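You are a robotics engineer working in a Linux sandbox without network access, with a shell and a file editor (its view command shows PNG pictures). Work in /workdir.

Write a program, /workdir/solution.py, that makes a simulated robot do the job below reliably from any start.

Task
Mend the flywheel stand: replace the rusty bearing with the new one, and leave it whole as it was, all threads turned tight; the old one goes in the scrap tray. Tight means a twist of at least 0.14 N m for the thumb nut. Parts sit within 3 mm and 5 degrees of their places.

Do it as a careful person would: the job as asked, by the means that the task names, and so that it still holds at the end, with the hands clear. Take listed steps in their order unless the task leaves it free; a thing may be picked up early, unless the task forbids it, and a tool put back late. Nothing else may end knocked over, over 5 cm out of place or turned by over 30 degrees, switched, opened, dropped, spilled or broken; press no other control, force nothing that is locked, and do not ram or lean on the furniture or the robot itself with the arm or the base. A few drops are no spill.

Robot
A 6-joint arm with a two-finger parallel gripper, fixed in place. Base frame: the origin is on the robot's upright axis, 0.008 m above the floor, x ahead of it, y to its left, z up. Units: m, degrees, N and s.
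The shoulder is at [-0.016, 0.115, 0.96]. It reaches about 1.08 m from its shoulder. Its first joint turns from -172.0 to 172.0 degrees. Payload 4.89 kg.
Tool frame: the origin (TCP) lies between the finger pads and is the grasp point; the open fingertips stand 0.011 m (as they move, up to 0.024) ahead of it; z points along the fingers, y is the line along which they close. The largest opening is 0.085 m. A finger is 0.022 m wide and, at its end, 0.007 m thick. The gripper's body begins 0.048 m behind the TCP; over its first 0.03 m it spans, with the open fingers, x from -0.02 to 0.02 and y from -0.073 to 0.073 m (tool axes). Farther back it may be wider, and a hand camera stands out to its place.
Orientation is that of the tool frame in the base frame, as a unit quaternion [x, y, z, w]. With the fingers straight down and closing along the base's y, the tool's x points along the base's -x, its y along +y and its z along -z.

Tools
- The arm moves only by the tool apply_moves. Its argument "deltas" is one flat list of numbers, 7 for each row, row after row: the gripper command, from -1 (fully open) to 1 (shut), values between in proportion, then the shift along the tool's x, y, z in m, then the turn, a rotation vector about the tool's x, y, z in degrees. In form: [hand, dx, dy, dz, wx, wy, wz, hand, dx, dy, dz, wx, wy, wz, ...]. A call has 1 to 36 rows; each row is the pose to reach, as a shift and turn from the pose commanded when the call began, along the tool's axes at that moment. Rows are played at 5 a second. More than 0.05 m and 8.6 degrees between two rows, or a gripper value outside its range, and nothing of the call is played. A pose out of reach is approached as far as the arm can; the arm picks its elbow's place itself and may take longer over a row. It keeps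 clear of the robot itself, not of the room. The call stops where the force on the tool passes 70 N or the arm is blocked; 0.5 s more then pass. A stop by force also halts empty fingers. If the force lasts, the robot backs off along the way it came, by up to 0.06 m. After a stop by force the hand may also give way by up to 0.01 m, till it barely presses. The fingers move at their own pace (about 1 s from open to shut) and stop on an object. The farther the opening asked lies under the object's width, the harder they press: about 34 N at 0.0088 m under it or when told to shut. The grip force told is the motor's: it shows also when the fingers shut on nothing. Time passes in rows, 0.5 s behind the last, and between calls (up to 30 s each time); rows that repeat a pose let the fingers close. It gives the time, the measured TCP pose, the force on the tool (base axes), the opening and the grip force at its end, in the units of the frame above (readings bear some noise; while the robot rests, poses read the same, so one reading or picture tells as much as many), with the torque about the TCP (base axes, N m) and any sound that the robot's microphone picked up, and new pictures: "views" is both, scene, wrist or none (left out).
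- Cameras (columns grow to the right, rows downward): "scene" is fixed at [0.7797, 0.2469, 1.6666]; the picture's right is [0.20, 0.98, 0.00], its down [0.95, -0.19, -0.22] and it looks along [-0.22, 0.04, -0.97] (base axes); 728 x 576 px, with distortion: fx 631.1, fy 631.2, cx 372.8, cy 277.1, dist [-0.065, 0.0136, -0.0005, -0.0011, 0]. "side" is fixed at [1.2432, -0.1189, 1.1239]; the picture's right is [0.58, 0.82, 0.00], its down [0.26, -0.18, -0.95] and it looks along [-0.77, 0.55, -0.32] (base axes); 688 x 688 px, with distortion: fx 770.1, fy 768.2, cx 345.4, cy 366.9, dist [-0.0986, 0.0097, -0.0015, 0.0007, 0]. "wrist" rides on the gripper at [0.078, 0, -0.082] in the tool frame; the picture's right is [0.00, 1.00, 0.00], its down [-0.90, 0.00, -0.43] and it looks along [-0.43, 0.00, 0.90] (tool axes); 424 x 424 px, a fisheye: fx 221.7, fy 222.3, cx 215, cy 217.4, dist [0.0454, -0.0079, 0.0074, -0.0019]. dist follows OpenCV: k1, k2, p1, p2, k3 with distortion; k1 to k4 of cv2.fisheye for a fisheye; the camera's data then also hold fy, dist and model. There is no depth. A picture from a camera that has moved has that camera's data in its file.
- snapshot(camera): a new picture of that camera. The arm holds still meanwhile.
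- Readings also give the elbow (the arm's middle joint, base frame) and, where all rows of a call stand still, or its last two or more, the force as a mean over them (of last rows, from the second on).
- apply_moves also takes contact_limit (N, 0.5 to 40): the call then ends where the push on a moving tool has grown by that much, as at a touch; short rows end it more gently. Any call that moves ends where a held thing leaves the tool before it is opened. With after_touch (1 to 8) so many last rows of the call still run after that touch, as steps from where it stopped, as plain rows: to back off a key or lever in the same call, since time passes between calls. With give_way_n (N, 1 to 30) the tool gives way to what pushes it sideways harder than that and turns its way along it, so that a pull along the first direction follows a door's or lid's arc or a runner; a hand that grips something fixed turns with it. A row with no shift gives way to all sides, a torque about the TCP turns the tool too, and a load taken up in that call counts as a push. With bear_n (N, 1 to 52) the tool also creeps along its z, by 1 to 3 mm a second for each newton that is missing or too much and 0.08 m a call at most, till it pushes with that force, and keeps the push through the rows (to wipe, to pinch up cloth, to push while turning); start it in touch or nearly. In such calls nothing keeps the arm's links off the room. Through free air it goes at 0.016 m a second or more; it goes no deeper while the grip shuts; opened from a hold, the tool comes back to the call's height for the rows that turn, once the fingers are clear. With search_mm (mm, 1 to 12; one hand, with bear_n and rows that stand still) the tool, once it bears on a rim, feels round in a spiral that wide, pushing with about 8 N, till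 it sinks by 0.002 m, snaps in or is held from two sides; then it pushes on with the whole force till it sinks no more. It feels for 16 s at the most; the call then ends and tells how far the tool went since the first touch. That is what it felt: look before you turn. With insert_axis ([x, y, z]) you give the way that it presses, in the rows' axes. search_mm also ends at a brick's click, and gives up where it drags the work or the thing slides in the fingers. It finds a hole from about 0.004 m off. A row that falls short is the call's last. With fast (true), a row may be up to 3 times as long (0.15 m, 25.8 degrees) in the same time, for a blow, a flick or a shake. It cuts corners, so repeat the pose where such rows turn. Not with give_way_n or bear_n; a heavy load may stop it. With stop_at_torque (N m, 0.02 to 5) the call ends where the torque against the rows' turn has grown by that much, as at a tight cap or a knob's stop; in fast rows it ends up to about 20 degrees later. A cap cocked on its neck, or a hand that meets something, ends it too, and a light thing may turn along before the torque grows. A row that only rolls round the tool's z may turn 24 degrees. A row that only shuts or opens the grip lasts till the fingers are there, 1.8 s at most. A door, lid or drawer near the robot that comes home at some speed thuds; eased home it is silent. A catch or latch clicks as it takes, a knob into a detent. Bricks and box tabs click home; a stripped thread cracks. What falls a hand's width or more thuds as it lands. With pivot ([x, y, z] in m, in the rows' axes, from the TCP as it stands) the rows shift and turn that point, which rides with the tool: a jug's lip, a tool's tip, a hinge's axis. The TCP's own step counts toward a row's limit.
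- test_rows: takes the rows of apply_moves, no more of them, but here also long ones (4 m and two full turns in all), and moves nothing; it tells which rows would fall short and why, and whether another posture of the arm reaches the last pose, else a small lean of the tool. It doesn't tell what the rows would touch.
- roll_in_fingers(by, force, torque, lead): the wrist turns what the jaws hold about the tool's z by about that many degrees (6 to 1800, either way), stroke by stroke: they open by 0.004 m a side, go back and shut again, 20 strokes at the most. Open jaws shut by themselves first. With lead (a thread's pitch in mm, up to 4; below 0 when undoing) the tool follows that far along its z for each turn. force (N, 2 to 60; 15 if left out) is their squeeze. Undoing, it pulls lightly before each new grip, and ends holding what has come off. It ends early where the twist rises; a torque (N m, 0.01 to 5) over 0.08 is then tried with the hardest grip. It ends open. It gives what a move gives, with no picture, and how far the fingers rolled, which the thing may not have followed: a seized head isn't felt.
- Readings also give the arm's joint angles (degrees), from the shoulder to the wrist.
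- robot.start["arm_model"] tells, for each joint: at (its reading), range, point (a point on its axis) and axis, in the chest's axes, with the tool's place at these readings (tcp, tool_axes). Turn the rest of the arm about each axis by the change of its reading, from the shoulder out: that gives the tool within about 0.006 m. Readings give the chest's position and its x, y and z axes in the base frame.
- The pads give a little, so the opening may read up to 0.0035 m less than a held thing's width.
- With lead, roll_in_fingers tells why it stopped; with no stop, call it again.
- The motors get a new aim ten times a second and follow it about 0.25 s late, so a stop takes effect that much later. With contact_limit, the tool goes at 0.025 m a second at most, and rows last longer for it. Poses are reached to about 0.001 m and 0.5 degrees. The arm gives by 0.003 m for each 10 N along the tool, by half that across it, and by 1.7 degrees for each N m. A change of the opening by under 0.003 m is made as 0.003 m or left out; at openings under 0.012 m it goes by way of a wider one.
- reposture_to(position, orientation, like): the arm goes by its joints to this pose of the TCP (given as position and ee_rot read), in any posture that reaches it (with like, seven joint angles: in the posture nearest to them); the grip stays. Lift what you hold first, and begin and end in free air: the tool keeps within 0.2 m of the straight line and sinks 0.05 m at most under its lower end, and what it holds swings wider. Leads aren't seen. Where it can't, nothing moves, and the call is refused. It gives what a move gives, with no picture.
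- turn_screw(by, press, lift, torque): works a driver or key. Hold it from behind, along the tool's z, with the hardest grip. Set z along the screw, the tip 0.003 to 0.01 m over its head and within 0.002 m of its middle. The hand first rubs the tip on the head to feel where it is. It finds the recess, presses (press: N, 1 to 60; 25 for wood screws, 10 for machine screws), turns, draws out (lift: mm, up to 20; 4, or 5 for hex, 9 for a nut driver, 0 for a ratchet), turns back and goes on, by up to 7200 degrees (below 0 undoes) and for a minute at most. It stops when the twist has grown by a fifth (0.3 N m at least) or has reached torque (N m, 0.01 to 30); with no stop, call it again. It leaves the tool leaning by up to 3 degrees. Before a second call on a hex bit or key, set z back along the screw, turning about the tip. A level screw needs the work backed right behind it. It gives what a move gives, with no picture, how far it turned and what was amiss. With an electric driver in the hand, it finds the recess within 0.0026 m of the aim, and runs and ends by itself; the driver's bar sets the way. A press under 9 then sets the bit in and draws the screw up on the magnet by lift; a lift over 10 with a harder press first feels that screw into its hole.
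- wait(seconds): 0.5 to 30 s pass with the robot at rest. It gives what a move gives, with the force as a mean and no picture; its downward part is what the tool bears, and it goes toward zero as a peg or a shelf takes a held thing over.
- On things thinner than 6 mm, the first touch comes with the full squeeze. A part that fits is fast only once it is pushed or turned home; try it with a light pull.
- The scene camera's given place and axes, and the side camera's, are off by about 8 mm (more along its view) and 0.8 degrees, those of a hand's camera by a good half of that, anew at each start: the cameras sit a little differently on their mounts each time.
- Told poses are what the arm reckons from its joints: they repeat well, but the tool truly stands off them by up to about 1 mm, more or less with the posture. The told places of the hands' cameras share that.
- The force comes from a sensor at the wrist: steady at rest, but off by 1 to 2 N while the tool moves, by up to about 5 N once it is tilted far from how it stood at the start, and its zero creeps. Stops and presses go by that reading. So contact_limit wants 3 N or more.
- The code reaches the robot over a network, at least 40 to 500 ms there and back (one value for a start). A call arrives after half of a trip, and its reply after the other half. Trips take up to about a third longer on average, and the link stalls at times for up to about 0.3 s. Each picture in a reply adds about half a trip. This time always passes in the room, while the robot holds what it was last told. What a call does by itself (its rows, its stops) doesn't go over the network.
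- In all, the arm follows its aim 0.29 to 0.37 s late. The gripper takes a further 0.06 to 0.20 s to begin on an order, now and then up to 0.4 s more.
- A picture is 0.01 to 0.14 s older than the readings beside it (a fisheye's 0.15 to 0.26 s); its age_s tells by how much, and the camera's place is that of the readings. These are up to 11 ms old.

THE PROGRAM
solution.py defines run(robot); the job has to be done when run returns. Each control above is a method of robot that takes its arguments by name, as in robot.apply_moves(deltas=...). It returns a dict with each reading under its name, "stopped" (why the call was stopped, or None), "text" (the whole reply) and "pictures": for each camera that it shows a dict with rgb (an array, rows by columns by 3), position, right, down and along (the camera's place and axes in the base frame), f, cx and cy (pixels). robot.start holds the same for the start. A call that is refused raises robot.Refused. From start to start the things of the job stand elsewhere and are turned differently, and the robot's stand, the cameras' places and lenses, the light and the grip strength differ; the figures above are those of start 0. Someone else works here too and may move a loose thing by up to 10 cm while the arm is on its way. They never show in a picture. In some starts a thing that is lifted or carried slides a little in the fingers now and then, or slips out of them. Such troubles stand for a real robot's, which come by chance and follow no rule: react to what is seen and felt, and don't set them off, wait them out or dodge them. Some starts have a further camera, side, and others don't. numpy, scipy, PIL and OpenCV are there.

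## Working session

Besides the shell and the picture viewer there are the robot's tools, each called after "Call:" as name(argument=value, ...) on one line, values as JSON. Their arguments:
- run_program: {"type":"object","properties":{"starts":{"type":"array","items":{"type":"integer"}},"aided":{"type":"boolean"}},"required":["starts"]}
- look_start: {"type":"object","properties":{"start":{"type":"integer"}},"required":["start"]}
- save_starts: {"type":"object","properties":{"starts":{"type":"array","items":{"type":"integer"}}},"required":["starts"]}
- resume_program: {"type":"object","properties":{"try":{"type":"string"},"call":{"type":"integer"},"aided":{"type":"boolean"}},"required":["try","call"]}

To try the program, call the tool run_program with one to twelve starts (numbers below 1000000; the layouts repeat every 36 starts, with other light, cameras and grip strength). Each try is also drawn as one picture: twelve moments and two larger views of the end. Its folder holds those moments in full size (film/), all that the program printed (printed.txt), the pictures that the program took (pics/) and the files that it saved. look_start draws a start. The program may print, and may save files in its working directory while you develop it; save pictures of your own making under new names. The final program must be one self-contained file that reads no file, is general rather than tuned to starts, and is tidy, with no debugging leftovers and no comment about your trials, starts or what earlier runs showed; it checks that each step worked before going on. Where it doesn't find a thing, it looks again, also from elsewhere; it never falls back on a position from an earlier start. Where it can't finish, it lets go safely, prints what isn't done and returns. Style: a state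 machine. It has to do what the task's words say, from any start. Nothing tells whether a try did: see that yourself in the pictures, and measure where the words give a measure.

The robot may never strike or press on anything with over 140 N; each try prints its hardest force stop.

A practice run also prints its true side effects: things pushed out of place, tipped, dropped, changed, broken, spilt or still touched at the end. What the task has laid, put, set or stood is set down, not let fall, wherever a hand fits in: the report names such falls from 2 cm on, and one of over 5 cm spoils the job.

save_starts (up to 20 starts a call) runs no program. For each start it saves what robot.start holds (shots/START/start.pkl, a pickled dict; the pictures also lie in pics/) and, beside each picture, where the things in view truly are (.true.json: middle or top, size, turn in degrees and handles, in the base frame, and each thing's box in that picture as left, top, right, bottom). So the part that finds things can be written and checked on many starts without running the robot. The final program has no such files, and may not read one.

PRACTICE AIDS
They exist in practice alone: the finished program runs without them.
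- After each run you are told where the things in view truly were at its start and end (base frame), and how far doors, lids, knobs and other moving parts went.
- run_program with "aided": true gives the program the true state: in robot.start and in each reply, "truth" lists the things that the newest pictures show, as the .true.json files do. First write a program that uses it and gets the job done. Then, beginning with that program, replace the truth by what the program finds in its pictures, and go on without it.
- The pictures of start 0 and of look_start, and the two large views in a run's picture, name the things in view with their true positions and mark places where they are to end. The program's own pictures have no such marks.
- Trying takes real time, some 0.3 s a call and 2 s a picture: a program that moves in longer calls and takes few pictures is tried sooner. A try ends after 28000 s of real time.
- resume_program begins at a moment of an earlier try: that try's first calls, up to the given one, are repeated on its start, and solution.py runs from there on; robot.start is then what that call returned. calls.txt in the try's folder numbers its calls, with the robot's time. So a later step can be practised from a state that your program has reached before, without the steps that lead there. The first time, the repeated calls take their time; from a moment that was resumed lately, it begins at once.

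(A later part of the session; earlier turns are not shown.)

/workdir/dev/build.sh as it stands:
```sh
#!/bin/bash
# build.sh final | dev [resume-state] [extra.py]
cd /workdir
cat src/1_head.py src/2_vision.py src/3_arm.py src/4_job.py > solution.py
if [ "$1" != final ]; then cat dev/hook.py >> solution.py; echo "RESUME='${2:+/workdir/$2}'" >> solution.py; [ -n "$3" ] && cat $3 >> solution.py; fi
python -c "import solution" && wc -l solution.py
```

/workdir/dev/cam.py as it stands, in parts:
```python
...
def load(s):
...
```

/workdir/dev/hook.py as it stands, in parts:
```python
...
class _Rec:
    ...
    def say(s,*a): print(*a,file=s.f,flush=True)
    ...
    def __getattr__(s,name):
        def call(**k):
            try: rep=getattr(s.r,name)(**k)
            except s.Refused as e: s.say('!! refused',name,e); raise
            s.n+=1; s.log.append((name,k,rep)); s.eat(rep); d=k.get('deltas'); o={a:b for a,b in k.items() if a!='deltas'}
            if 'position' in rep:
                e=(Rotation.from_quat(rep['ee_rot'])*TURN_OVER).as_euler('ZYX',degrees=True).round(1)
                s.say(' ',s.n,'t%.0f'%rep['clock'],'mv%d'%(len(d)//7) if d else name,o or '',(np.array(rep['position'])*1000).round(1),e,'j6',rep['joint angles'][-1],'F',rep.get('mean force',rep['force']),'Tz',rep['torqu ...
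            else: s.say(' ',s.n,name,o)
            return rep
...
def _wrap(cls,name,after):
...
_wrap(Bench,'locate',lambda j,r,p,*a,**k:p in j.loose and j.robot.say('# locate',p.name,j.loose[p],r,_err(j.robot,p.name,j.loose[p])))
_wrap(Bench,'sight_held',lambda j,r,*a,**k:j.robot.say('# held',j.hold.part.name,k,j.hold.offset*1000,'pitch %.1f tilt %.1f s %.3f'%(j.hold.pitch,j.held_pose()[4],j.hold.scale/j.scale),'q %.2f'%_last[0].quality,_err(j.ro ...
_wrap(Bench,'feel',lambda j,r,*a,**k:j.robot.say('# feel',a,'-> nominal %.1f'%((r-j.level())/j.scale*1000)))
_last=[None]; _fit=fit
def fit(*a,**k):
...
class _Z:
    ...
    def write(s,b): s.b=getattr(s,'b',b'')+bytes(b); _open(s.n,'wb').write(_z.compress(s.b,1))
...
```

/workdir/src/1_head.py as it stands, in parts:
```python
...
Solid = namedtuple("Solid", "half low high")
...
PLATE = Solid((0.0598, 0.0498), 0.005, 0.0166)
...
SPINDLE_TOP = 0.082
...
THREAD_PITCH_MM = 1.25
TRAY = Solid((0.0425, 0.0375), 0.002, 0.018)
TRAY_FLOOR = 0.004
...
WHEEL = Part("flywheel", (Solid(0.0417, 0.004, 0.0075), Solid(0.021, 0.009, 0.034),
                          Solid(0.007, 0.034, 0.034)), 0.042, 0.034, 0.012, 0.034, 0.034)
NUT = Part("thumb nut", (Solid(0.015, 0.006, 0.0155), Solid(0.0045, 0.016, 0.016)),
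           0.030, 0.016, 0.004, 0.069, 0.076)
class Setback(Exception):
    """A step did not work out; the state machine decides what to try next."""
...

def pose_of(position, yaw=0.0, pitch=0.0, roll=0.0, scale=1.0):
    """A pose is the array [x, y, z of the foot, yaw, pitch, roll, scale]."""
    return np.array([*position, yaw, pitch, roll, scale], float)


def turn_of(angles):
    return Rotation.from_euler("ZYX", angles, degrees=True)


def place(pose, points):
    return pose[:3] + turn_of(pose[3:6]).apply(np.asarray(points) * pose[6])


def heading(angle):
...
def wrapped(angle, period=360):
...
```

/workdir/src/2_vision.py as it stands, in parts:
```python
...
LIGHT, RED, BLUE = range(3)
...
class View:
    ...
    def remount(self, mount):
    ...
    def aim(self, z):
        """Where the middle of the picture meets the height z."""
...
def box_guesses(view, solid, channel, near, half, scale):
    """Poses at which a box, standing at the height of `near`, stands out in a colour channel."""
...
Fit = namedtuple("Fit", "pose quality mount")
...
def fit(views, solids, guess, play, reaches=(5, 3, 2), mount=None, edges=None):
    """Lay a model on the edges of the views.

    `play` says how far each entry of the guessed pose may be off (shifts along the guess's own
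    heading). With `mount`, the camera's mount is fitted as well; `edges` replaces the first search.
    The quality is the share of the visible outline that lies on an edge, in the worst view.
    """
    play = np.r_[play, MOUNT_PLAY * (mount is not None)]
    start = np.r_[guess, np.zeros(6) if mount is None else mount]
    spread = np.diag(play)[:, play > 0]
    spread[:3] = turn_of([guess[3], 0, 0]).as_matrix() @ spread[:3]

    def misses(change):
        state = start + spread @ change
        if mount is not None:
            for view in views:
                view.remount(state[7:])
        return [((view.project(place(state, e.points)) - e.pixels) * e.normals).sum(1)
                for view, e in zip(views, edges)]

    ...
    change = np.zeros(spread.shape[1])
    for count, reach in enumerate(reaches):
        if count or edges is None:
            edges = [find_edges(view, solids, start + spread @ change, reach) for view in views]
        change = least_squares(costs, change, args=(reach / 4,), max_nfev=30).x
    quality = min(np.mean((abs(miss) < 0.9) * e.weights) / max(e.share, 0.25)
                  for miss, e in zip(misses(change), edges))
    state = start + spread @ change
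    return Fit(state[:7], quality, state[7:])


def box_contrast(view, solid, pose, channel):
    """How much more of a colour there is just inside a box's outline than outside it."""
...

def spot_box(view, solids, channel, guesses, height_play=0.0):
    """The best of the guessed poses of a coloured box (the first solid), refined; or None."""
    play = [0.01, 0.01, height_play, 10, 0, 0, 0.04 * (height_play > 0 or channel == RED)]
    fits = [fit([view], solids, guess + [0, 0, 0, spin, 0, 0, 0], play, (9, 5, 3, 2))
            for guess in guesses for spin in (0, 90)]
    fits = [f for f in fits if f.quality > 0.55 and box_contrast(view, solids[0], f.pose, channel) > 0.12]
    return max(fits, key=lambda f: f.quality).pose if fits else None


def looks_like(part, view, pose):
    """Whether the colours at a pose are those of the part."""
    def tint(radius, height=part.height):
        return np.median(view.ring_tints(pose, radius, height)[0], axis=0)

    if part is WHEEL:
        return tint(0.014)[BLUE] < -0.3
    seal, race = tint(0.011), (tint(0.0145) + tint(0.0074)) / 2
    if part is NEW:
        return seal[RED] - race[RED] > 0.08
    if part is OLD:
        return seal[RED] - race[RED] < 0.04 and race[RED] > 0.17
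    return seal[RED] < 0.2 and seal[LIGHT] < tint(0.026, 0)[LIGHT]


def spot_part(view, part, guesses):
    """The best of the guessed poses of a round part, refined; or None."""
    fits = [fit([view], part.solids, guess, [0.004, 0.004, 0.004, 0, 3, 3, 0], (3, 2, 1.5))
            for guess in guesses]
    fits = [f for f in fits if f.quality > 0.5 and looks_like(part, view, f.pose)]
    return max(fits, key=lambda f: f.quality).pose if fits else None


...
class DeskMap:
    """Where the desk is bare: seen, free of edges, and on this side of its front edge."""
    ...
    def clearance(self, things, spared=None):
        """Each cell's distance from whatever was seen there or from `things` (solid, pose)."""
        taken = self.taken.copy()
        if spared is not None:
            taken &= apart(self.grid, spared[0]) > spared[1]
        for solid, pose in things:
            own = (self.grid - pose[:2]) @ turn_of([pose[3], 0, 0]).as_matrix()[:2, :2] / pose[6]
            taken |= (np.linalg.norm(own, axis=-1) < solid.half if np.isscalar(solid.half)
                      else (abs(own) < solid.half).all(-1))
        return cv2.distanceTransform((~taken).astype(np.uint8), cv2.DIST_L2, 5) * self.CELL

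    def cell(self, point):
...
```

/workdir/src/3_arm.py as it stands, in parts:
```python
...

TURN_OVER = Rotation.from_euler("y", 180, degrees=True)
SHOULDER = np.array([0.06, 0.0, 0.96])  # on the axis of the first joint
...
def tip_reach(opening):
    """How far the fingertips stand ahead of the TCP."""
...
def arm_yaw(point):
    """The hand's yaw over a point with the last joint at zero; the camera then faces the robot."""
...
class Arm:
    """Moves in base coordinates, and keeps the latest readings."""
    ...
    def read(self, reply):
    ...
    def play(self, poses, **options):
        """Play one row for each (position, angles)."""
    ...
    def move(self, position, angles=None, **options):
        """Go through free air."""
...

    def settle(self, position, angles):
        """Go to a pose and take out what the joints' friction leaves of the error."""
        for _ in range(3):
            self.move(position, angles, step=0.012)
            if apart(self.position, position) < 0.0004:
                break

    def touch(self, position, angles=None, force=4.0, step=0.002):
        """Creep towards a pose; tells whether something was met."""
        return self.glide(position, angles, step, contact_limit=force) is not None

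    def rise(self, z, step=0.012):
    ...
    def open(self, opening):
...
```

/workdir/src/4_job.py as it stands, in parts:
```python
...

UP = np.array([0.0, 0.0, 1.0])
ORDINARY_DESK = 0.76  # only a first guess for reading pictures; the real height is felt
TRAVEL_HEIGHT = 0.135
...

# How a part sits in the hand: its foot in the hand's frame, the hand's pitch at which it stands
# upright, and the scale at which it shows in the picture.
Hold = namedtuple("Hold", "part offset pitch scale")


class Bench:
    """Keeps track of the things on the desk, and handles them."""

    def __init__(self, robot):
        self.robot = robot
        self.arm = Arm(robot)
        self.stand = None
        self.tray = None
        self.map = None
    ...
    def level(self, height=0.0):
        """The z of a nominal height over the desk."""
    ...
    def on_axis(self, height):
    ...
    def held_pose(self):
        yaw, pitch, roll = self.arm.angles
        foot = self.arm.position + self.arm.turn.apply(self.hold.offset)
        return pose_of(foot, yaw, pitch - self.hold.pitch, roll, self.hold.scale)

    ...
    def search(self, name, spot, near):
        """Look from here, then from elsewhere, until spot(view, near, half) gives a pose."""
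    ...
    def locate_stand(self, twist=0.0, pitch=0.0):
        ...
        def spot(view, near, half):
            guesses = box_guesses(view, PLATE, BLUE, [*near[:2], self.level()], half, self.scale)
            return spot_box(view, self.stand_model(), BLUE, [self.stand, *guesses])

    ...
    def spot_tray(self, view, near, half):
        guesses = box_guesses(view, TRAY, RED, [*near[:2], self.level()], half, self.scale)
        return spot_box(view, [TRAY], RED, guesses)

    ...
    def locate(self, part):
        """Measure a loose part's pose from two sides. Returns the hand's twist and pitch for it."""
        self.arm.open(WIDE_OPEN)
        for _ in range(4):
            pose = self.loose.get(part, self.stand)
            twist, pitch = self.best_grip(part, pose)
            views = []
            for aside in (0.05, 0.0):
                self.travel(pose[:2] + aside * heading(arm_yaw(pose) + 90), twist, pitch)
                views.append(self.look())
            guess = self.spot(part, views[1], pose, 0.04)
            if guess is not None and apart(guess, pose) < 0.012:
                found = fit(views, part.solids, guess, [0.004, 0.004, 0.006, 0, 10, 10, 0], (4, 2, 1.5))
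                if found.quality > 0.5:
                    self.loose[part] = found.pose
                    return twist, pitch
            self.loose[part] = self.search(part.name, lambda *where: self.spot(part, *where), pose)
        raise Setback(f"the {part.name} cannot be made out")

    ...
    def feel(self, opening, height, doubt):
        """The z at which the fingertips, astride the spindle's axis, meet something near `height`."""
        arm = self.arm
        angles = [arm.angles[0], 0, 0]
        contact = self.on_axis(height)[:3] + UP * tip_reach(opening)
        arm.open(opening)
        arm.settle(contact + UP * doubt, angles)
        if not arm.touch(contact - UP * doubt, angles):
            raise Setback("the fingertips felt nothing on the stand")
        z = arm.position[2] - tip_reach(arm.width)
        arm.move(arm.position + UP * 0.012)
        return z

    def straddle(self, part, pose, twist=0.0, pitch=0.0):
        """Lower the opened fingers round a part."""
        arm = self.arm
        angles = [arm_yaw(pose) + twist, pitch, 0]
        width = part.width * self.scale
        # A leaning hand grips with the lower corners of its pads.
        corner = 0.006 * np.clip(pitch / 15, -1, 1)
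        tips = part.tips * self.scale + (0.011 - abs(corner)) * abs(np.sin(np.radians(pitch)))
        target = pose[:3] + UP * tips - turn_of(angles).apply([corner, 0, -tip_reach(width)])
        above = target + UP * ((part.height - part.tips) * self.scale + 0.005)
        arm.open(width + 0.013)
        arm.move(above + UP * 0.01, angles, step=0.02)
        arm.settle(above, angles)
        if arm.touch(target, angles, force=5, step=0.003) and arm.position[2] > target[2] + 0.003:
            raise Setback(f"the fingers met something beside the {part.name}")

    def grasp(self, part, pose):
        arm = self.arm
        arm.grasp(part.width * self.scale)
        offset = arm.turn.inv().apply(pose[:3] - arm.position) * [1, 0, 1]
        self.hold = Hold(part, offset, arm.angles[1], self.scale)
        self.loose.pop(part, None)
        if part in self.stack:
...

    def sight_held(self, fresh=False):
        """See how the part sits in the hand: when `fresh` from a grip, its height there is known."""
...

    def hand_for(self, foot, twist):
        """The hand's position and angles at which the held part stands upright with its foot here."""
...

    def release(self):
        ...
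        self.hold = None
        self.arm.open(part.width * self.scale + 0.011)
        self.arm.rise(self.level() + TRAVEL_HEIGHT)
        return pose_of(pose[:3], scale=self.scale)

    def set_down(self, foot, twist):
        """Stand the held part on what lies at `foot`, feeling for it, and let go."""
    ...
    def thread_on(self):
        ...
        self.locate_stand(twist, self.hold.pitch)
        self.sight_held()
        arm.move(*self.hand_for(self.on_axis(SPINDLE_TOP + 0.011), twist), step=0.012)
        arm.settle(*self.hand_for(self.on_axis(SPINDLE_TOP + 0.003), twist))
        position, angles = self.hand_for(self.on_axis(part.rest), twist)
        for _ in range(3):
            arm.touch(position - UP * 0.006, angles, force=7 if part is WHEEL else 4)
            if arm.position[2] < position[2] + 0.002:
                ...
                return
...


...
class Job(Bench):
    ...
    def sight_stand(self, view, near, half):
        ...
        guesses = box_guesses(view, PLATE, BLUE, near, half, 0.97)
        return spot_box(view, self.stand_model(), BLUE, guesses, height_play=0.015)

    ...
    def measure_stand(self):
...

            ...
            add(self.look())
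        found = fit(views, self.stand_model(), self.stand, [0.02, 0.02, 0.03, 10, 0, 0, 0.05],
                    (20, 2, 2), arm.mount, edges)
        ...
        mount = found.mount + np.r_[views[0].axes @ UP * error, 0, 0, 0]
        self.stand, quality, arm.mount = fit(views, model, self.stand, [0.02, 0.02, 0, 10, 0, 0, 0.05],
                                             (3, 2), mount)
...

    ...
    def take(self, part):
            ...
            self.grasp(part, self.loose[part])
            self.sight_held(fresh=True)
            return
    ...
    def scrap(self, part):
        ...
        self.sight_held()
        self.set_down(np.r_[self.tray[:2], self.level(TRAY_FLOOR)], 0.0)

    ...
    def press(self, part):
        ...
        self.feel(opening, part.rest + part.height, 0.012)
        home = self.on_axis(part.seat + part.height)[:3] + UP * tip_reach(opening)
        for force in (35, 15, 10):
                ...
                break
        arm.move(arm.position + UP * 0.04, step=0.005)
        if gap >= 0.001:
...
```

```bash
cd /workdir && cat > dev/ed.py <<'EOF'
import glob
def sub(a,b,n=1):
    hits=[f for f in sorted(glob.glob('/workdir/src/*.py'))+['/workdir/dev/hook.py'] if a in open(f).read()]
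    assert len(hits)==1,(hits,a); s=open(hits[0]).read(); assert n==0 or s.count(a)==n,(s.count(a),a); open(hits[0],'w').write(s.replace(a,b))
def span(a,b,new):
    hits=[f for f in sorted(glob.glob('/workdir/src/*.py')) if a in open(f).read()]
    assert len(hits)==1,(hits,a); s=open(hits[0]).read(); assert s.count(a)==1,a; i=s.index(a); j=s.index(b,i+1); open(hits[0],'w').write(s[:i]+new+s[j:])
EOF
python - <<'EOF'
import sys; sys.path.insert(0,'dev')
from ed import *
span('def pose_of(','def turn_of','''def pose_of(position, yaw=0.0, pitch=0.0, roll=0.0, scale=1.0):
    """A pose is the array [x, y, z of the foot, yaw, pitch, roll, scale, stretch along its x]."""
    return np.array([*position, yaw, pitch, roll, scale, 0.0])


def leeway(x=0.0, y=0.0, z=0.0, yaw=0.0, pitch=0.0, roll=0.0, scale=0.0, stretch=0.0):
    """How far each entry of a guessed pose may be off; x and y go by the guess's own heading."""
    return np.array([x, y, z, yaw, pitch, roll, scale, stretch])


''')
sub('''    return pose[:3] + turn_of(pose[3:6]).apply(np.asarray(points) * pose[6])''','''    size = pose[6] * np.array([1 + pose[7], 1 - pose[7], 1])
    return pose[:3] + turn_of(pose[3:6]).apply(points * size)''')
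sub('TRAY = Solid((0.0425, 0.0375), 0.002, 0.018)','TRAY = Solid((0.041, 0.041), 0.003, 0.018)')
sub('view.remount(state[7:])','view.remount(state[8:])')
sub('Fit(state[:7], quality, state[7:])','Fit(state[:8], quality, state[8:])')
sub('''    `play` says how far each entry of the guessed pose may be off (shifts along the guess's own
    heading). With `mount`, the camera's mount is fitted as well; `edges` replaces the first search.
''','''    `play` is the guess's leeway, `reaches` says how far to look for edges in each round. With
    `mount`, the camera's mount is fitted as well; `edges` replaces the first search.
''')
span('def spot_box(','def looks_like','''def spot_box(view, solids, channel, guesses, play):
    """The best of the guessed poses of a coloured box (the first solid), refined; or None."""
    fits = [fit([view], solids, guess + leeway(yaw=spin), play, (9, 5, 3, 2))
            for guess in guesses for spin in (0, 90)]
    fits = [f for f in fits if f.quality > 0.55 and box_contrast(view, solids[0], f.pose, channel) > 0.12]
    return max(fits, key=lambda f: f.quality).pose if fits else None


''')
sub('[0.004, 0.004, 0.004, 0, 3, 3, 0]','leeway(0.004, 0.004, 0.004, 0, 3, 3)')
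sub('''else (abs(own) < solid.half).all(-1))''','''else (abs(own) / [1 + pose[7], 1 - pose[7]] < solid.half).all(-1))''')
sub('BLUE, [self.stand, *guesses])','BLUE, [self.stand, *guesses],\n                            leeway(0.01, 0.01, yaw=10))')
sub('''        return spot_box(view, [TRAY], RED, guesses)''','''        return spot_box(view, [TRAY], RED, guesses, leeway(0.01, 0.01, yaw=10, scale=0.04, stretch=0.08))''')
sub('BLUE, guesses, height_play=0.015)','BLUE, guesses, leeway(0.01, 0.01, 0.015, 10, scale=0.04))')
sub('[0.02, 0.02, 0.03, 10, 0, 0, 0.05]','leeway(0.02, 0.02, 0.03, 10, scale=0.05)')
sub('[0.02, 0.02, 0, 10, 0, 0, 0.05]','leeway(0.02, 0.02, 0, 10, scale=0.05)')
span('                found = fit(views, part.solids, guess, [0.004','            self.loose[part] = self.search(part.name','''                found = fit(views, part.solids, guess, leeway(0.004, 0.004, 0.006, 0, 10, 10), (4, 2, 1.5))
                if abs(found.pose[2] - self.level()) < 0.003 and np.hypot(*found.pose[4:6]) < 6:
                    flat = pose_of([*found.pose[:2], self.level()], scale=self.scale)
                    found = fit(views, part.solids, flat, leeway(0.004, 0.004, scale=0.02), (2, 1.5))
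                if found.quality > 0.5:
                    self.loose[part] = found.pose
                    return twist, pitch
''')
span('    def settle(','    def touch(','''    def descend(self, position, angles):
        """Come down to a pose in stages, each of which takes out the last one's friction error."""
        for height in (0.011, 0.004, 0):
            self.move(position + UP * height, angles, step=0.02)

''')
sub('UP = np.array([0.0, 0.0, 1.0])\n','')
sub('TURN_OVER = Rotation.from_euler("y"','UP = np.array([0.0, 0.0, 1.0])\nTURN_OVER = Rotation.from_euler("y"')
sub('arm.settle(contact + UP * doubt, angles)','arm.descend(contact + UP * doubt, angles)')
sub('''        arm.move(above + UP * 0.01, angles, step=0.02)
        arm.settle(above, angles)''','''        arm.descend(above, angles)''')
sub('''        arm.move(*self.hand_for(self.on_axis(SPINDLE_TOP + 0.011), twist), step=0.012)
        arm.settle(*''','''        arm.descend(*''')
sub('force=7 if part is WHEEL else 4)','force=4 if part is NUT else 12)')
span('# How a part sits in the hand','class Bench','''# How a part sits in the hand: its foot in the hand's frame, the hand's pitch at which it stands
# upright, and how the camera last saw these four numbers.
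Hold = namedtuple("Hold", "part offset pitch seen")


''')
sub('roll, self.hold.scale)','roll, self.scale)')
sub('arm.angles[1], self.scale)\n        self.loose','arm.angles[1], None)\n        self.loose')
span('    def sight_held(','    def hand_for(','''    def sight_held(self):
        """Look at the part in the hand, and allow for it if it has slid since the last look."""
        arm = self.arm
        part, offset, pitch, before = self.hold
        found = fit([arm.look()], part.solids, self.held_pose(), leeway(0.003, 0.0005, 0.002, pitch=5),
                    (6, 3, 2, 1.5))
        if found.quality < 0.5:
            raise Setback(f"the {part.name} sits askew in the fingers")
        seen = np.r_[arm.turn.inv().apply(found.pose[:3] - arm.position), arm.angles[1] - found.pose[4]]
        if before is None:
            self.hold = Hold(part, offset, pitch, seen)
        elif np.linalg.norm((seen - before)[:3]) > 0.0012 or abs(seen - before)[3] > 3:
            self.hold = Hold(part, offset + (seen - before)[:3] * [1, 0, 1], pitch + (seen - before)[3], seen)

''')
sub('self.sight_held(fresh=True)','self.sight_held()',2)
sub("'pitch %.1f tilt %.1f s %.3f'%(j.hold.pitch,j.held_pose()[4],j.hold.scale/j.scale)","'pitch %.1f'%j.hold.pitch,'seen-hold',((j.hold.seen-[*j.hold.offset,j.hold.pitch])*[1000,1000,1000,1]).round(1)")
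sub("j.hold.part.name,k,j.hold.offset*1000","j.hold.part.name,(j.hold.offset*1000).round(1)")
sub("(rep['stopped'] or '')[:110],rep.get('sound','') or '')","(rep['stopped'] or '').replace('the force on the tool changed by as much as was asked','TOUCH').split('; the commanded')[0][:110])\n                if rep.get('heard'): s.say('!! heard',rep['heard'])")
sub('''        self.arm.open(part.width * self.scale + 0.011)
        self.arm.rise(''','''        self.arm.open(self.arm.width + 0.005)
        self.arm.rise(''')
sub('''        self.set_down(np.r_[self.tray[:2], self.level(TRAY_FLOOR)], 0.0)''','''        across = self.tray[3] + 90 * (self.tray[7] > 0)
        self.set_down(np.r_[self.tray[:2], self.level(TRAY_FLOOR)], wrapped(across - arm_yaw(self.tray), 180))''')
span('        home = self.on_axis(part.seat','        arm.move(arm.position + UP * 0.04','''        home = self.level(part.seat + part.height) + tip_reach(opening)
        unloaded = arm.force[2]
        for _ in range(30):
            z = arm.position[2]
            arm.play([(arm.position - UP * 0.004, arm.angles)] * 2)
            gap, push = arm.position[2] - home, arm.force[2] - unloaded
            if push > 56 or (gap < 0.001 and z - arm.position[2] < 0.0005):
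                break
''')
sub("_last=[None]","_wrap(Bench,'locate_tray',lambda j,r,*a,**k:j.robot.say('# tray',j.tray,(0.082*j.tray[6]*np.array([1+j.tray[7],1-j.tray[7]])-0.006).round(3),'q %.2f'%_last[0].quality,j.robot.truth.get('scrap')))\n_last=[None]")
EOF
cat > dev/t5.py <<'EOF'
import pickle,time
exec(open('src/1_head.py').read()+open('src/2_vision.py').read()+open('src/3_arm.py').read())
np.set_printoptions(precision=3,suppress=True,linewidth=170)
class Fake:
    def __init__(s,r): s.start=r
    def apply_moves(s,**k): return s.start
def look(r,m):
    a=Arm(Fake(r)); a.mount=m; return a.look()
ims=[]
for s,(pics,x) in zip([0,1,3,8,14,16,18,21,23,29,30,32],pickle.load(open('dev/cal.pkl','rb'))):
    L=pickle.load(open(f'runs/011_start{s}/log.pkl','rb')); th={t['name']:t for t in L[0][1]['truth']}
    m=np.r_[x[7:10],np.degrees(x[10:])]; V=[look(r,m) for t,r in L if t in('survey','calib')]; st=pose_of(x[:3],np.degrees(x[5]),scale=x[6])
    v=V[1]; pl=leeway(0.01, 0.01, yaw=10, scale=0.04, stretch=0.08)
    tr=spot_box(v,[TRAY],RED,box_guesses(v,TRAY,RED,v.aim(st[2]),0.25,st[6]),pl)
    if tr is None: print(s,None); continue
    D=DeskMap(V[:3],st,[(PLATE,st),(TRAY,tr)])
    print(s,(tr[:2]-th['scrap']['top'][:2])*1000,0.082*tr[6]*np.array([1+tr[7],1-tr[7]])-0.006,round(tr[3]),th['scrap']['size'],th['scrap']['yaw'],'q %.2f'%fit([v],[TRAY],tr,pl).quality,'%.2f'%box_contrast(v,TRAY,tr,RED),'inland %.3f'%D.inland[D.cell(st)])
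EOF
python dev/t5.py; dev/build.sh dev
```

```text
0 [-0.451 -0.305] [0.077 0.063] 34 [0.065, 0.079] -56.0 q 0.98 0.57 inland 0.207
1 [-0.146  0.269] [0.064 0.079] 169 [0.066, 0.08] -11.0 q 0.98 0.41 inland 0.086
3 [-0.031  1.787] [0.068 0.076] 149 [0.071, 0.08] -31.0 q 0.98 0.44 inland 0.102
8 [-1.225 -1.34 ] [0.07  0.078] 1 [0.073, 0.081] 1.0 q 0.92 0.45 inland 0.110
14 [-0.38  0.67] [0.066 0.077] 167 [0.068, 0.077] -13.0 q 0.92 0.49 inland 0.151
16 [-1.017 -1.243] [0.073 0.069] 89 [0.07, 0.082] 179.0 q 0.98 0.55 inland 0.142
18 [-1.582  2.128] [0.083 0.063] 21 [0.066, 0.082] -69.0 q 0.94 0.70 inland 0.091
21 [0.085 0.099] [0.078 0.067] 46 [0.07, 0.083] -44.0 q 1.00 0.37 inland 0.076
23 [-0.139  1.544] [0.077 0.067] 69 [0.069, 0.079] -21.0 q 1.00 0.61 inland 0.100
29 [0.417 0.36 ] [0.078 0.063] 90 [0.066, 0.084] 1.0 q 0.98 0.49 inland 0.081
30 [-1.186  1.302] [0.079 0.062] 97 [0.064, 0.081] 7.0 q 1.00 0.56 inland 0.100
32 [-1.549  0.99 ] [0.064 0.077] 137 [0.066, 0.079] -43.0 q 0.98 0.46 inland 0.070
1183 solution.py
```

Call:
run_program(starts=[0,1,8,14,16,23], aided=true)

```text
start 0: the program ran to its end; ended at 743 s after 224 calls; force stops 0; side effects: none; picture: runs/014_start0/film.png
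truly, at the start (base frame, m): flywheel stand base middle [0.813, 0.402, 0.791], turned -61.0 degrees; new bearing middle [0.835, 0.176, 0.757], turned 51.0 degrees; brass flywheel middle [0.813, 0.402, 0.8], turned -61.0 degrees; thumb nut middle [0.813, 0.402, 0.826], turned 62.0 degrees; scrap top [0.639, 0.463, 0.756], turned -56.0 degrees; scrap tray middle [0.639, 0.463, 0.761], turned -56.0 degrees
truly, at the end (base frame, m): flywheel stand base middle [0.813, 0.402, 0.791], turned -61.0 degrees; new bearing middle [0.813, 0.402, 0.787], turned 67.0 degrees; brass flywheel middle [0.813, 0.402, 0.8], turned -61.0 degrees; thumb nut middle [0.813, 0.402, 0.825], turned -138.0 degrees; rusty bearing middle [0.64, 0.465, 0.761], turned -136.0 degrees; scrap top [0.639, 0.463, 0.756], turned -56.0 degrees; pencil sharpener crank middle [0.911, 0.477, 0.823], turned to 0.0 degrees (shut 0.0, open 360.0); pencil clamp middle [0.959, 0.506, 0.86], slid to 0.02 (shut 0.0, open 0.02); expired gym card middle [0.963, 0.408, 0.797], turned 40.0 degrees; stapler arm middle [0.762, 0.54, 0.793], turned to -0.0 degrees (shut 0.0, open 9.0); expired bus card middle [0.983, 0.385, 0.797], turned 40.0 degrees; stapler middle [0.761, 0.539, 0.768], turned 20.0 degrees; expired library card middle [1.003, 0.361, 0.797], turned 40.0 degrees; card rack middle [0.982, 0.386, 0.766], turned -50.0 degrees; plywood offcut middle [0.866, 0.569, 0.755], turned 25.0 degrees; scrap tray middle [0.639, 0.463, 0.761], turned -56.0 degrees
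truly, parts that move: stapler arm turns from 0 (shut) to 9 (open) degrees: -0 at the start, -0 to -0 on the way, -0 at the end; pencil sharpener crank turns from 0 (shut) to 360 (open) degrees: 0 at the start, 0 to 0 on the way, 0 at the end; pencil clamp slides from 0 (shut) to 20 (open) mm: 20 at the start, 20 to 20 on the way, 20 at the end; filament printer switch turns from -11 (shut) to 11 (open) degrees: -11 at the start, -11 to -11 on the way, -11 at the end; filament printer start button slides from 0 (shut) to 2 (open) mm: -0 at the start, -0 to -0 on the way, -0 at the end; battery test button slides from 0 (shut) to 2 (open) mm: -0 at the start, -0 to -0 on the way, -0 at the end; tester contact arm turns from 0 (shut) to 105 (open) degrees: 105 at the start, 105 to 105 on the way, 105 at the end; calculator zero key slides from 0 (shut) to 2 (open) mm: -0 at the start, -0 to -0 on the way, -0 at the end
Done.

start 1: the program ran to its end; ended at 532 s after 225 calls; force stops 0; side effects: fw nut is still touched; picture: runs/014_start1/film.png
truly, at the start (base frame, m): flywheel stand base middle [0.251, 0.88, 0.8], turned 13.0 degrees; new bearing middle [0.417, 0.846, 0.765], turned -154.0 degrees; brass flywheel middle [0.251, 0.88, 0.809], turned 13.0 degrees; thumb nut middle [0.251, 0.88, 0.834], turned 94.0 degrees; scrap top [0.108, 0.889, 0.765], turned -11.0 degrees
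truly, at the end (base frame, m): flywheel stand base middle [0.251, 0.876, 0.8], turned 13.0 degrees; new bearing middle [0.251, 0.877, 0.796], turned 26.0 degrees; brass flywheel middle [0.251, 0.877, 0.809], turned 13.0 degrees; thumb nut middle [0.251, 0.877, 0.849], turned -85.0 degrees; rusty bearing middle [0.108, 0.891, 0.769], turned -67.0 degrees; scrap top [0.108, 0.889, 0.765], turned -11.0 degrees; scrap tray middle [0.108, 0.889, 0.77], turned -11.0 degrees; stapler arm middle [0.171, 1.055, 0.802], turned to -0.0 degrees (shut 0.0, open 9.0); stapler middle [0.17, 1.053, 0.776], turned 69.0 degrees; pencil sharpener crank middle [0.316, 1.126, 0.831], turned to 0.0 degrees (shut 0.0, open 360.0); filament spool middle [0.086, 1.095, 0.78], turned 39.0 degrees; expired gym card middle [0.402, 1.12, 0.805], turned 89.0 degrees; plywood offcut middle [0.217, 1.153, 0.763], turned 74.0 degrees; expired bus card middle [0.43, 1.12, 0.805], turned 89.0 degrees; pencil clamp middle [0.326, 1.181, 0.868], slid to 0.02 (shut 0.0, open 0.02); card rack middle [0.431, 1.12, 0.774], turned -1.0 degrees
truly, parts that move: stapler arm turns from 0 (shut) to 9 (open) degrees: -0 at the start, -0 to -0 on the way, -0 at the end; pencil sharpener crank turns from 0 (shut) to 360 (open) degrees: 0 at the start, 0 to 0 on the way, 0 at the end; filament printer start button slides from 0 (shut) to 2 (open) mm: -0 at the start, -0 to -0 on the way, -0 at the end; filament printer switch turns from -11 (shut) to 11 (open) degrees: -11 at the start, -11 to -11 on the way, -11 at the end; pencil clamp slides from 0 (shut) to 20 (open) mm: 20 at the start, 20 to 20 on the way, 20 at the end; battery test button slides from 0 (shut) to 2 (open) mm: -0 at the start, -0 to -0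 on the way, -0 at the end; pens drawer slides from 0 (shut) to 404 (open) mm: 0 at the start, 0 to 0 on the way, 0 at the end
put on the new bearing: the new bearing does not go on the spindle
put on the nut: the thumb nut does not go on the spindle
put on the nut: the thumb nut does not go on the spindle
Not done: put on the nut

start 8: the program ran to its end; ended at 598 s after 224 calls; force stops 0; side effects: fw nut is still touched; picture: runs/014_start8/film.png
truly, at the start (base frame, m): flywheel stand base middle [0.15, 0.875, 0.799], turned 7.0 degrees; new bearing middle [0.36, 0.919, 0.763], turned -69.0 degrees; brass flywheel middle [0.15, 0.875, 0.808], turned 7.0 degrees; thumb nut middle [0.15, 0.875, 0.834], turned 7.0 degrees; scrap top [-0.015, 0.871, 0.762], turned 1.0 degrees
truly, at the end (base frame, m): flywheel stand base middle [0.15, 0.875, 0.799], turned 7.0 degrees; new bearing middle [0.15, 0.876, 0.795], turned -57.0 degrees; brass flywheel middle [0.15, 0.876, 0.808], turned 6.0 degrees; thumb nut middle [0.15, 0.876, 0.85], turned 9.0 degrees; rusty bearing middle [-0.017, 0.872, 0.767], turned -67.0 degrees; scrap top [-0.015, 0.871, 0.762], turned 1.0 degrees; stapler arm middle [0.069, 1.021, 0.797], turned to -0.0 degrees (shut 0.0, open 9.0); scrap tray middle [-0.015, 0.871, 0.767], turned 1.0 degrees; stapler middle [0.068, 1.02, 0.773], turned 73.0 degrees; pencil sharpener crank middle [0.209, 1.102, 0.829], turned to 0.0 degrees (shut 0.0, open 360.0); filament spool middle [-0.019, 1.056, 0.778], turned 43.0 degrees; plywood offcut middle [0.108, 1.122, 0.761], turned 78.0 degrees; expired gym card middle [0.293, 1.101, 0.806], turned 93.0 degrees; pencil clamp middle [0.215, 1.158, 0.866], slid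 to 0.02 (shut 0.0, open 0.02); expired bus card middle [0.326, 1.103, 0.806], turned 93.0 degrees; card rack middle [0.324, 1.103, 0.773], turned 3.0 degrees
truly, parts that move: stapler arm turns from 0 (shut) to 9 (open) degrees: -0 at the start, -0 to -0 on the way, -0 at the end; pencil sharpener crank turns from 0 (shut) to 360 (open) degrees: 0 at the start, 0 to 0 on the way, 0 at the end; filament printer switch turns from -11 (shut) to 11 (open) degrees: -11 at the start, -11 to -11 on the way, -11 at the end; filament printer start button slides from 0 (shut) to 2 (open) mm: -0 at the start, -0 to -0 on the way, -0 at the end; pencil clamp slides from 0 (shut) to 20 (open) mm: 20 at the start, 20 to 20 on the way, 20 at the end; pens drawer slides from 0 (shut) to 404 (open) mm: 27.9 at the start, 27.9 to 27.9 on the way, 27.9 at the end; battery test button slides from 0 (shut) to 2 (open) mm: -0 at the start, -0 to -0 on the way, -0 at the end
put on the nut: the thumb nut does not go on the spindle
put on the nut: the thumb nut does not go on the spindle
Not done: put on the nut

start 14: the program ran to its end; ended at 722 s after 257 calls; force stops 0; side effects: none; picture: runs/014_start14/film.png
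truly, at the start (base frame, m): flywheel stand base middle [0.209, 0.806, 0.801], turned -3.0 degrees; new bearing middle [0.244, 0.694, 0.765], turned -15.0 degrees; brass flywheel middle [0.209, 0.806, 0.811], turned -3.0 degrees; thumb nut middle [0.209, 0.806, 0.837], turned -3.0 degrees; scrap top [0.063, 0.732, 0.764], turned -13.0 degrees; scrap tray middle [0.063, 0.732, 0.769], turned -13.0 degrees
truly, at the end (base frame, m): flywheel stand base middle [0.209, 0.805, 0.801], turned -3.0 degrees; new bearing middle [0.209, 0.805, 0.797], turned -8.0 degrees; brass flywheel middle [0.21, 0.806, 0.811], turned -4.0 degrees; thumb nut middle [0.209, 0.805, 0.837], turned -24.0 degrees; rusty bearing middle [0.063, 0.732, 0.769], turned 94.0 degrees; scrap top [0.063, 0.732, 0.764], turned -13.0 degrees; pencil sharpener crank middle [0.221, 0.985, 0.831], turned to 0.0 degrees (shut 0.0, open 360.0); stapler arm middle [0.077, 0.912, 0.799], turned to -0.0 degrees (shut 0.0, open 9.0); expired gym card middle [0.304, 0.979, 0.811], turned 90.0 degrees; pencil clamp middle [0.231, 1.039, 0.868], slid to 0.02 (shut 0.0, open 0.02); scrap tray middle [0.063, 0.732, 0.769], turned -13.0 degrees; stapler middle [0.076, 0.911, 0.776], turned 70.0 degrees; expired bus card middle [0.335, 0.979, 0.811], turned 90.0 degrees; expired library card middle [0.37, 0.978, 0.811], turned 90.0 degrees; card rack middle [0.337, 0.979, 0.776], turned 0.0 degrees; plywood offcut middle [0.122, 1.01, 0.764], turned 75.0 degrees
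truly, parts that move: stapler arm turns from 0 (shut) to 9 (open) degrees: -0 at the start, -0 to -0 on the way, -0 at the end; pencil sharpener crank turns from 0 (shut) to 360 (open) degrees: 0 at the start, 0 to 0 on the way, 0 at the end; filament printer switch turns from -11 (shut) to 11 (open) degrees: -11 at the start, -11 to -11 on the way, -11 at the end; filament printer start button slides from 0 (shut) to 2 (open) mm: -0 at the start, -0 to -0 on the way, -0 at the end; pencil clamp slides from 0 (shut) to 20 (open) mm: 20 at the start, 20 to 20 on the way, 20 at the end; battery test button slides from 0 (shut) to 2 (open) mm: -0 at the start, -0 to -0 on the way, -0 at the end; calculator zero key slides from 0 (shut) to 2 (open) mm: -0 at the start, -0 to -0 on the way, -0 at the end; calculator one key slides from 0 (shut) to 2 (open) mm: -0 at the start, -0 to -0 on the way, -0 at the end
fetch the flywheel: the fingers met something beside the flywheel
Done.

start 16: the program ran to its end; ended at 870 s after 292 calls; force stops 0; side effects: none; picture: runs/014_start16/film.png
truly, at the start (base frame, m): flywheel stand base middle [0.886, 0.221, 0.806], turned -81.0 degrees; new bearing middle [0.744, 0.239, 0.773], turned 103.0 degrees; brass flywheel middle [0.886, 0.221, 0.815], turned -81.0 degrees; thumb nut middle [0.886, 0.221, 0.84], turned 2.0 degrees; scrap top [0.685, 0.398, 0.772], turned 179.0 degrees
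truly, at the end (base frame, m): flywheel stand base middle [0.887, 0.221, 0.806], turned -81.0 degrees; new bearing middle [0.887, 0.221, 0.802], turned 100.0 degrees; brass flywheel middle [0.887, 0.221, 0.815], turned -83.0 degrees; thumb nut middle [0.887, 0.221, 0.839], turned -106.0 degrees; rusty bearing middle [0.683, 0.396, 0.776], turned -88.0 degrees; scrap top [0.685, 0.398, 0.772], turned 179.0 degrees; expired gym card middle [1.027, 0.343, 0.813], turned 37.0 degrees; expired bus card middle [1.047, 0.316, 0.813], turned 37.0 degrees; expired library card middle [1.066, 0.291, 0.813], turned 37.0 degrees; pencil sharpener crank middle [0.981, 0.412, 0.838], turned to 0.0 degrees (shut 0.0, open 360.0); card rack middle [1.046, 0.317, 0.782], turned -53.0 degrees; pencil clamp middle [1.031, 0.438, 0.876], slid to 0.02 (shut 0.0, open 0.02); stapler arm middle [0.836, 0.484, 0.808], turned to -0.0 degrees (shut 0.0, open 9.0); finisher medal middle [1.13, 0.221, 0.77], turned 37.0 degrees; pencil middle [1.13, 0.409, 0.85], turned -53.0 degrees; pencil middle [1.149, 0.383, 0.85], turned -53.0 degrees
truly, parts that move: pencil sharpener crank turns from 0 (shut) to 360 (open) degrees: 0 at the start, 0 to 0 on the way, 0 at the end; battery test button slides from 0 (shut) to 2 (open) mm: -0 at the start, -0 to -0 on the way, -0 at the end; pencil clamp slides from 0 (shut) to 20 (open) mm: 20 at the start, 20 to 20 on the way, 20 at the end; calculator zero key slides from 0 (shut) to 2 (open) mm: -0 at the start, -0 to -0 on the way, -0 at the end; stapler arm turns from 0 (shut) to 9 (open) degrees: -0 at the start, -0 to -0 on the way, -0 at the end; calculator point key slides from 0 (shut) to 2 (open) mm: -0 at the start, -0 to -0 on the way, -0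 at the end; calculator one key slides from 0 (shut) to 2 (open) mm: -0 at the start, -0 to -0 on the way, -0 at the end; calculator two key slides from 0 (shut) to 2 (open) mm: -0 at the start, -0 to -0 on the way, -0 at the end
take off the flywheel: a part slipped out of the fingers
park the flywheel: a part slipped out of the fingers
fetch the flywheel: the fingers met 26 mm instead of 39 mm
Done.

start 23: the program ran to its end; ended at 313 s after 82 calls; force stops 0; side effects: fw wheel is still touched; picture: runs/014_start23/film.png
truly, at the start (base frame, m): flywheel stand base middle [0.733, 0.568, 0.807], turned -29.0 degrees; new bearing middle [0.896, 0.595, 0.771], turned -100.0 degrees; brass flywheel middle [0.733, 0.568, 0.817], turned -29.0 degrees; thumb nut middle [0.733, 0.568, 0.843], turned 114.0 degrees; scrap top [0.591, 0.66, 0.77], turned -21.0 degrees
truly, at the end (base frame, m): 
truly, parts that move: pencil sharpener crank turns from 0 (shut) to 360 (open) degrees: 0 at the start, 0 to 0 on the way, 0 at the end; stapler arm turns from 0 (shut) to 9 (open) degrees: -0 at the start, -0 to -0 on the way, -0 at the end; pencil clamp slides from 0 (shut) to 20 (open) mm: 20 at the start, 20 to 20 on the way, 20 at the end
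park the flywheel: the flywheel did not come down where it should
park the flywheel: the flywheel did not come down where it should
Not done: park the flywheel
```

```bash
cd /workdir; cat > dev/sh.sh <<'EOF'
#!/bin/bash
# sh.sh run from to : compact log lines between two call numbers
awk -v a=$2 -v b=$3 '/^  [0-9]/{n=$1} n>=a&&n<=b' /workdir/runs/$1/dev.txt | sed -E "s/ t[0-9]+ / /; s/\{'contact_limit': ([0-9.]+)\}/cl\1/; s/\{'views': 'wrist'\}/LOOK/; s/stopped in row/r/; s/ +/ /g; s/, /,/g" | cut -c1-${4:-140}
EOF
chmod +x dev/sh.sh; for s in 1 8 14 16 23; do echo S$s; grep -B1 -E '^!!' runs/014_start$s/dev.txt | grep -v '^--' | awk '/^  [0-9]/{n=$1} /^!!/{print n, $0}' | cut -c1-110; done; grep -E '^(# (held|stand|loc))' runs/014_start1/dev.txt | sed -E 's/ +/ /g' | cut -c1-150
```

```text
S1
122 !! moved flywheel stand base [0.251, 0.879, 0.8] [0.251, 0.877, 0.8] 13.0 13.0
123 !! put on the new bearing: the new bearing does not go on the spindle
211 !! put on the nut: the thumb nut does not go on the spindle
224 !! put on the nut: the thumb nut does not go on the spindle
224 !! Not done: put on the nut
S8
210 !! put on the nut: the thumb nut does not go on the spindle
223 !! put on the nut: the thumb nut does not go on the spindle
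223 !! Not done: put on the nut
S14
160 !! fetch the flywheel: the fingers met something beside the flywheel
256 !! Done.
S16
72 !! take off the flywheel: a part slipped out of the fingers
87 !! heard thud
87 !! park the flywheel: a part slipped out of the fingers
190 !! fetch the flywheel: the fingers met 26 mm instead of 39 mm
291 !! Done.
S23
77 !! park the flywheel: the flywheel did not come down where it should
81 !! park the flywheel: the flywheel did not come down where it should
81 !! Not done: park the flywheel
# stand [ 0.2509 0.8797 0.7607 13.2473 0. 0. 0.9493 0. ] ERR [-0.1 -0.3 0.7] mm true yaw 13.0 tilt 0
# held thumb nut [ 0. 0. -27.4] pitch 0.1 seen-hold [ 0.2 -0. -2. 1.7] q 0.87 ERR [0. 0.6 2.8] mm true yaw 65.0 tilt 1
# stand [ 0.2507 0.8802 0.7607 13.261 0. 0. 0.9493 0. ] ERR [-0.3 0.2 0.7] mm true yaw 13.0 tilt 0
# held flywheel [ 0.5 0. -35. ] pitch 0.2 seen-hold [ 0.6 0.1 -1. 1.2] q 0.76 ERR [-0.1 0.1 -0.1] mm true yaw 13.0 tilt 0
# stand [ 0.2508 0.8799 0.7607 13.2783 0. 0. 0.9493 0. ] ERR [-0.2 -0.1 0.7] mm true yaw 13.0 tilt 0
# held rusty bearing [ -0.2 0. -26.2] pitch -0.1 seen-hold [ 1.1 0.1 -1.1 0.9] q 0.68 ERR [-0.1 -0.1 0. ] mm true yaw 13.0 tilt 0
# held rusty bearing [ -0.2 0. -26.2] pitch -0.1 seen-hold [ 1.1 0.1 -1.1 0.9] q 0.87 ERR [0.3 0.3 0.2] mm true yaw 22.0 tilt 1
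# locate new bearing [0.4169 0.8462 0.7607 0. 0. 0. 0.9505 0. ] (-170.0, 6.0) ERR [-0.1 0.2 0.7] mm true yaw -154.0 tilt 0
# held new bearing [ 3.1 -0. -26.4] pitch 5.7 seen-hold [ 1.1 -0. -0.5 0.9] q 0.83 ERR [-0. 0.1 0.7] mm true yaw -154.0 tilt 0
# stand [ 0.2511 0.8802 0.7607 13.3921 0. 0. 0.9493 0. ] ERR [0.1 0.2 0.7] mm true yaw 13.0 tilt 0
# held new bearing [ 1. 0. -27.2] pitch 0.8 seen-hold [ 1.1 0.1 -0.5 0.9] q 0.61 ERR [-0.1 2.3 4.7] mm true yaw -144.0 tilt 2
# stand [ 0.2505 0.8759 0.7607 13.4796 0. 0. 0.9493 0. ] ERR [-0.5 -0.1 0.7] mm true yaw 13.0 tilt 0
# held new bearing [ 1.9 0. -28.2] pitch 5.2 seen-hold [ 1.1 -0.2 -0.5 0.9] q 0.86 ERR [-0.8 -1.6 3.8] mm true yaw 26.0 tilt 4
# stand [ 0.2504 0.8757 0.7607 13.517 0. 0. 0.9493 0. ] ERR [-0.6 -0.3 0.7] mm true yaw 13.0 tilt 0
# locate flywheel [-0.0367 0.8878 0.7607 0. 0. 0. 0.955 0. ] (0.0, 0.0) ERR [ 0.3 -0.2 0.7] mm true yaw 32.0 tilt 0
# held flywheel [ -0.1 0. -33.7] pitch 0.3 seen-hold [ 1.4 -0.1 -1.5 1.1] q 0.79 ERR [-0.6 -0.2 0.6] mm true yaw 32.0 tilt 0
# stand [ 0.2501 0.876 0.7607 13.5337 0. 0. 0.9493 0. ] ERR [-0.9 0. 0.7] mm true yaw 13.0 tilt 0
# held flywheel [ -2.3 0. -31.7] pitch -0.3 seen-hold [ 1.4 0.1 -1.5 1.1] q 0.74 ERR [-0.7 -1.6 2. ] mm true yaw 13.0 tilt 0
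# stand [ 0.2507 0.8773 0.7607 13.7112 0. 0. 0.9493 0. ] ERR [-0.3 1.3 0.7] mm true yaw 13.0 tilt 0
# locate thumb nut [0.3582 0.8283 0.7607 0. 0. 0. 0.9488 0. ] (-10.0, 0.0) ERR [0.2 0.3 0.7] mm true yaw -103.0 tilt 0
# held thumb nut [ -0.3 -0. -26.6] pitch -0.1 seen-hold [ 0.3 0. -0.1 1.6] q 0.80 ERR [-0. 0.5 0.7] mm true yaw -103.0 tilt 0
# stand [ 0.2502 0.877 0.7607 13.8771 0. 0. 0.9493 0. ] ERR [-0.8 1. 0.7] mm true yaw 13.0 tilt 0
# held thumb nut [ -0.3 -0. -26.6] pitch -0.1 seen-hold [ 0.3 0. -0.1 1.6] q 0.84 ERR [-0.3 0.3 0.5] mm true yaw -85.0 tilt 0
# stand [ 0.2506 0.877 0.7607 13.9253 0. 0. 0.9493 0. ] ERR [-0.4 1. 0.7] mm true yaw 13.0 tilt 0
# held thumb nut [ -0.3 -0. -26.6] pitch -0.1 seen-hold [ 0.3 0. -0.1 1.6] q 0.81 ERR [-0.6 -0.2 0.9] mm true yaw -85.0 tilt 0
```

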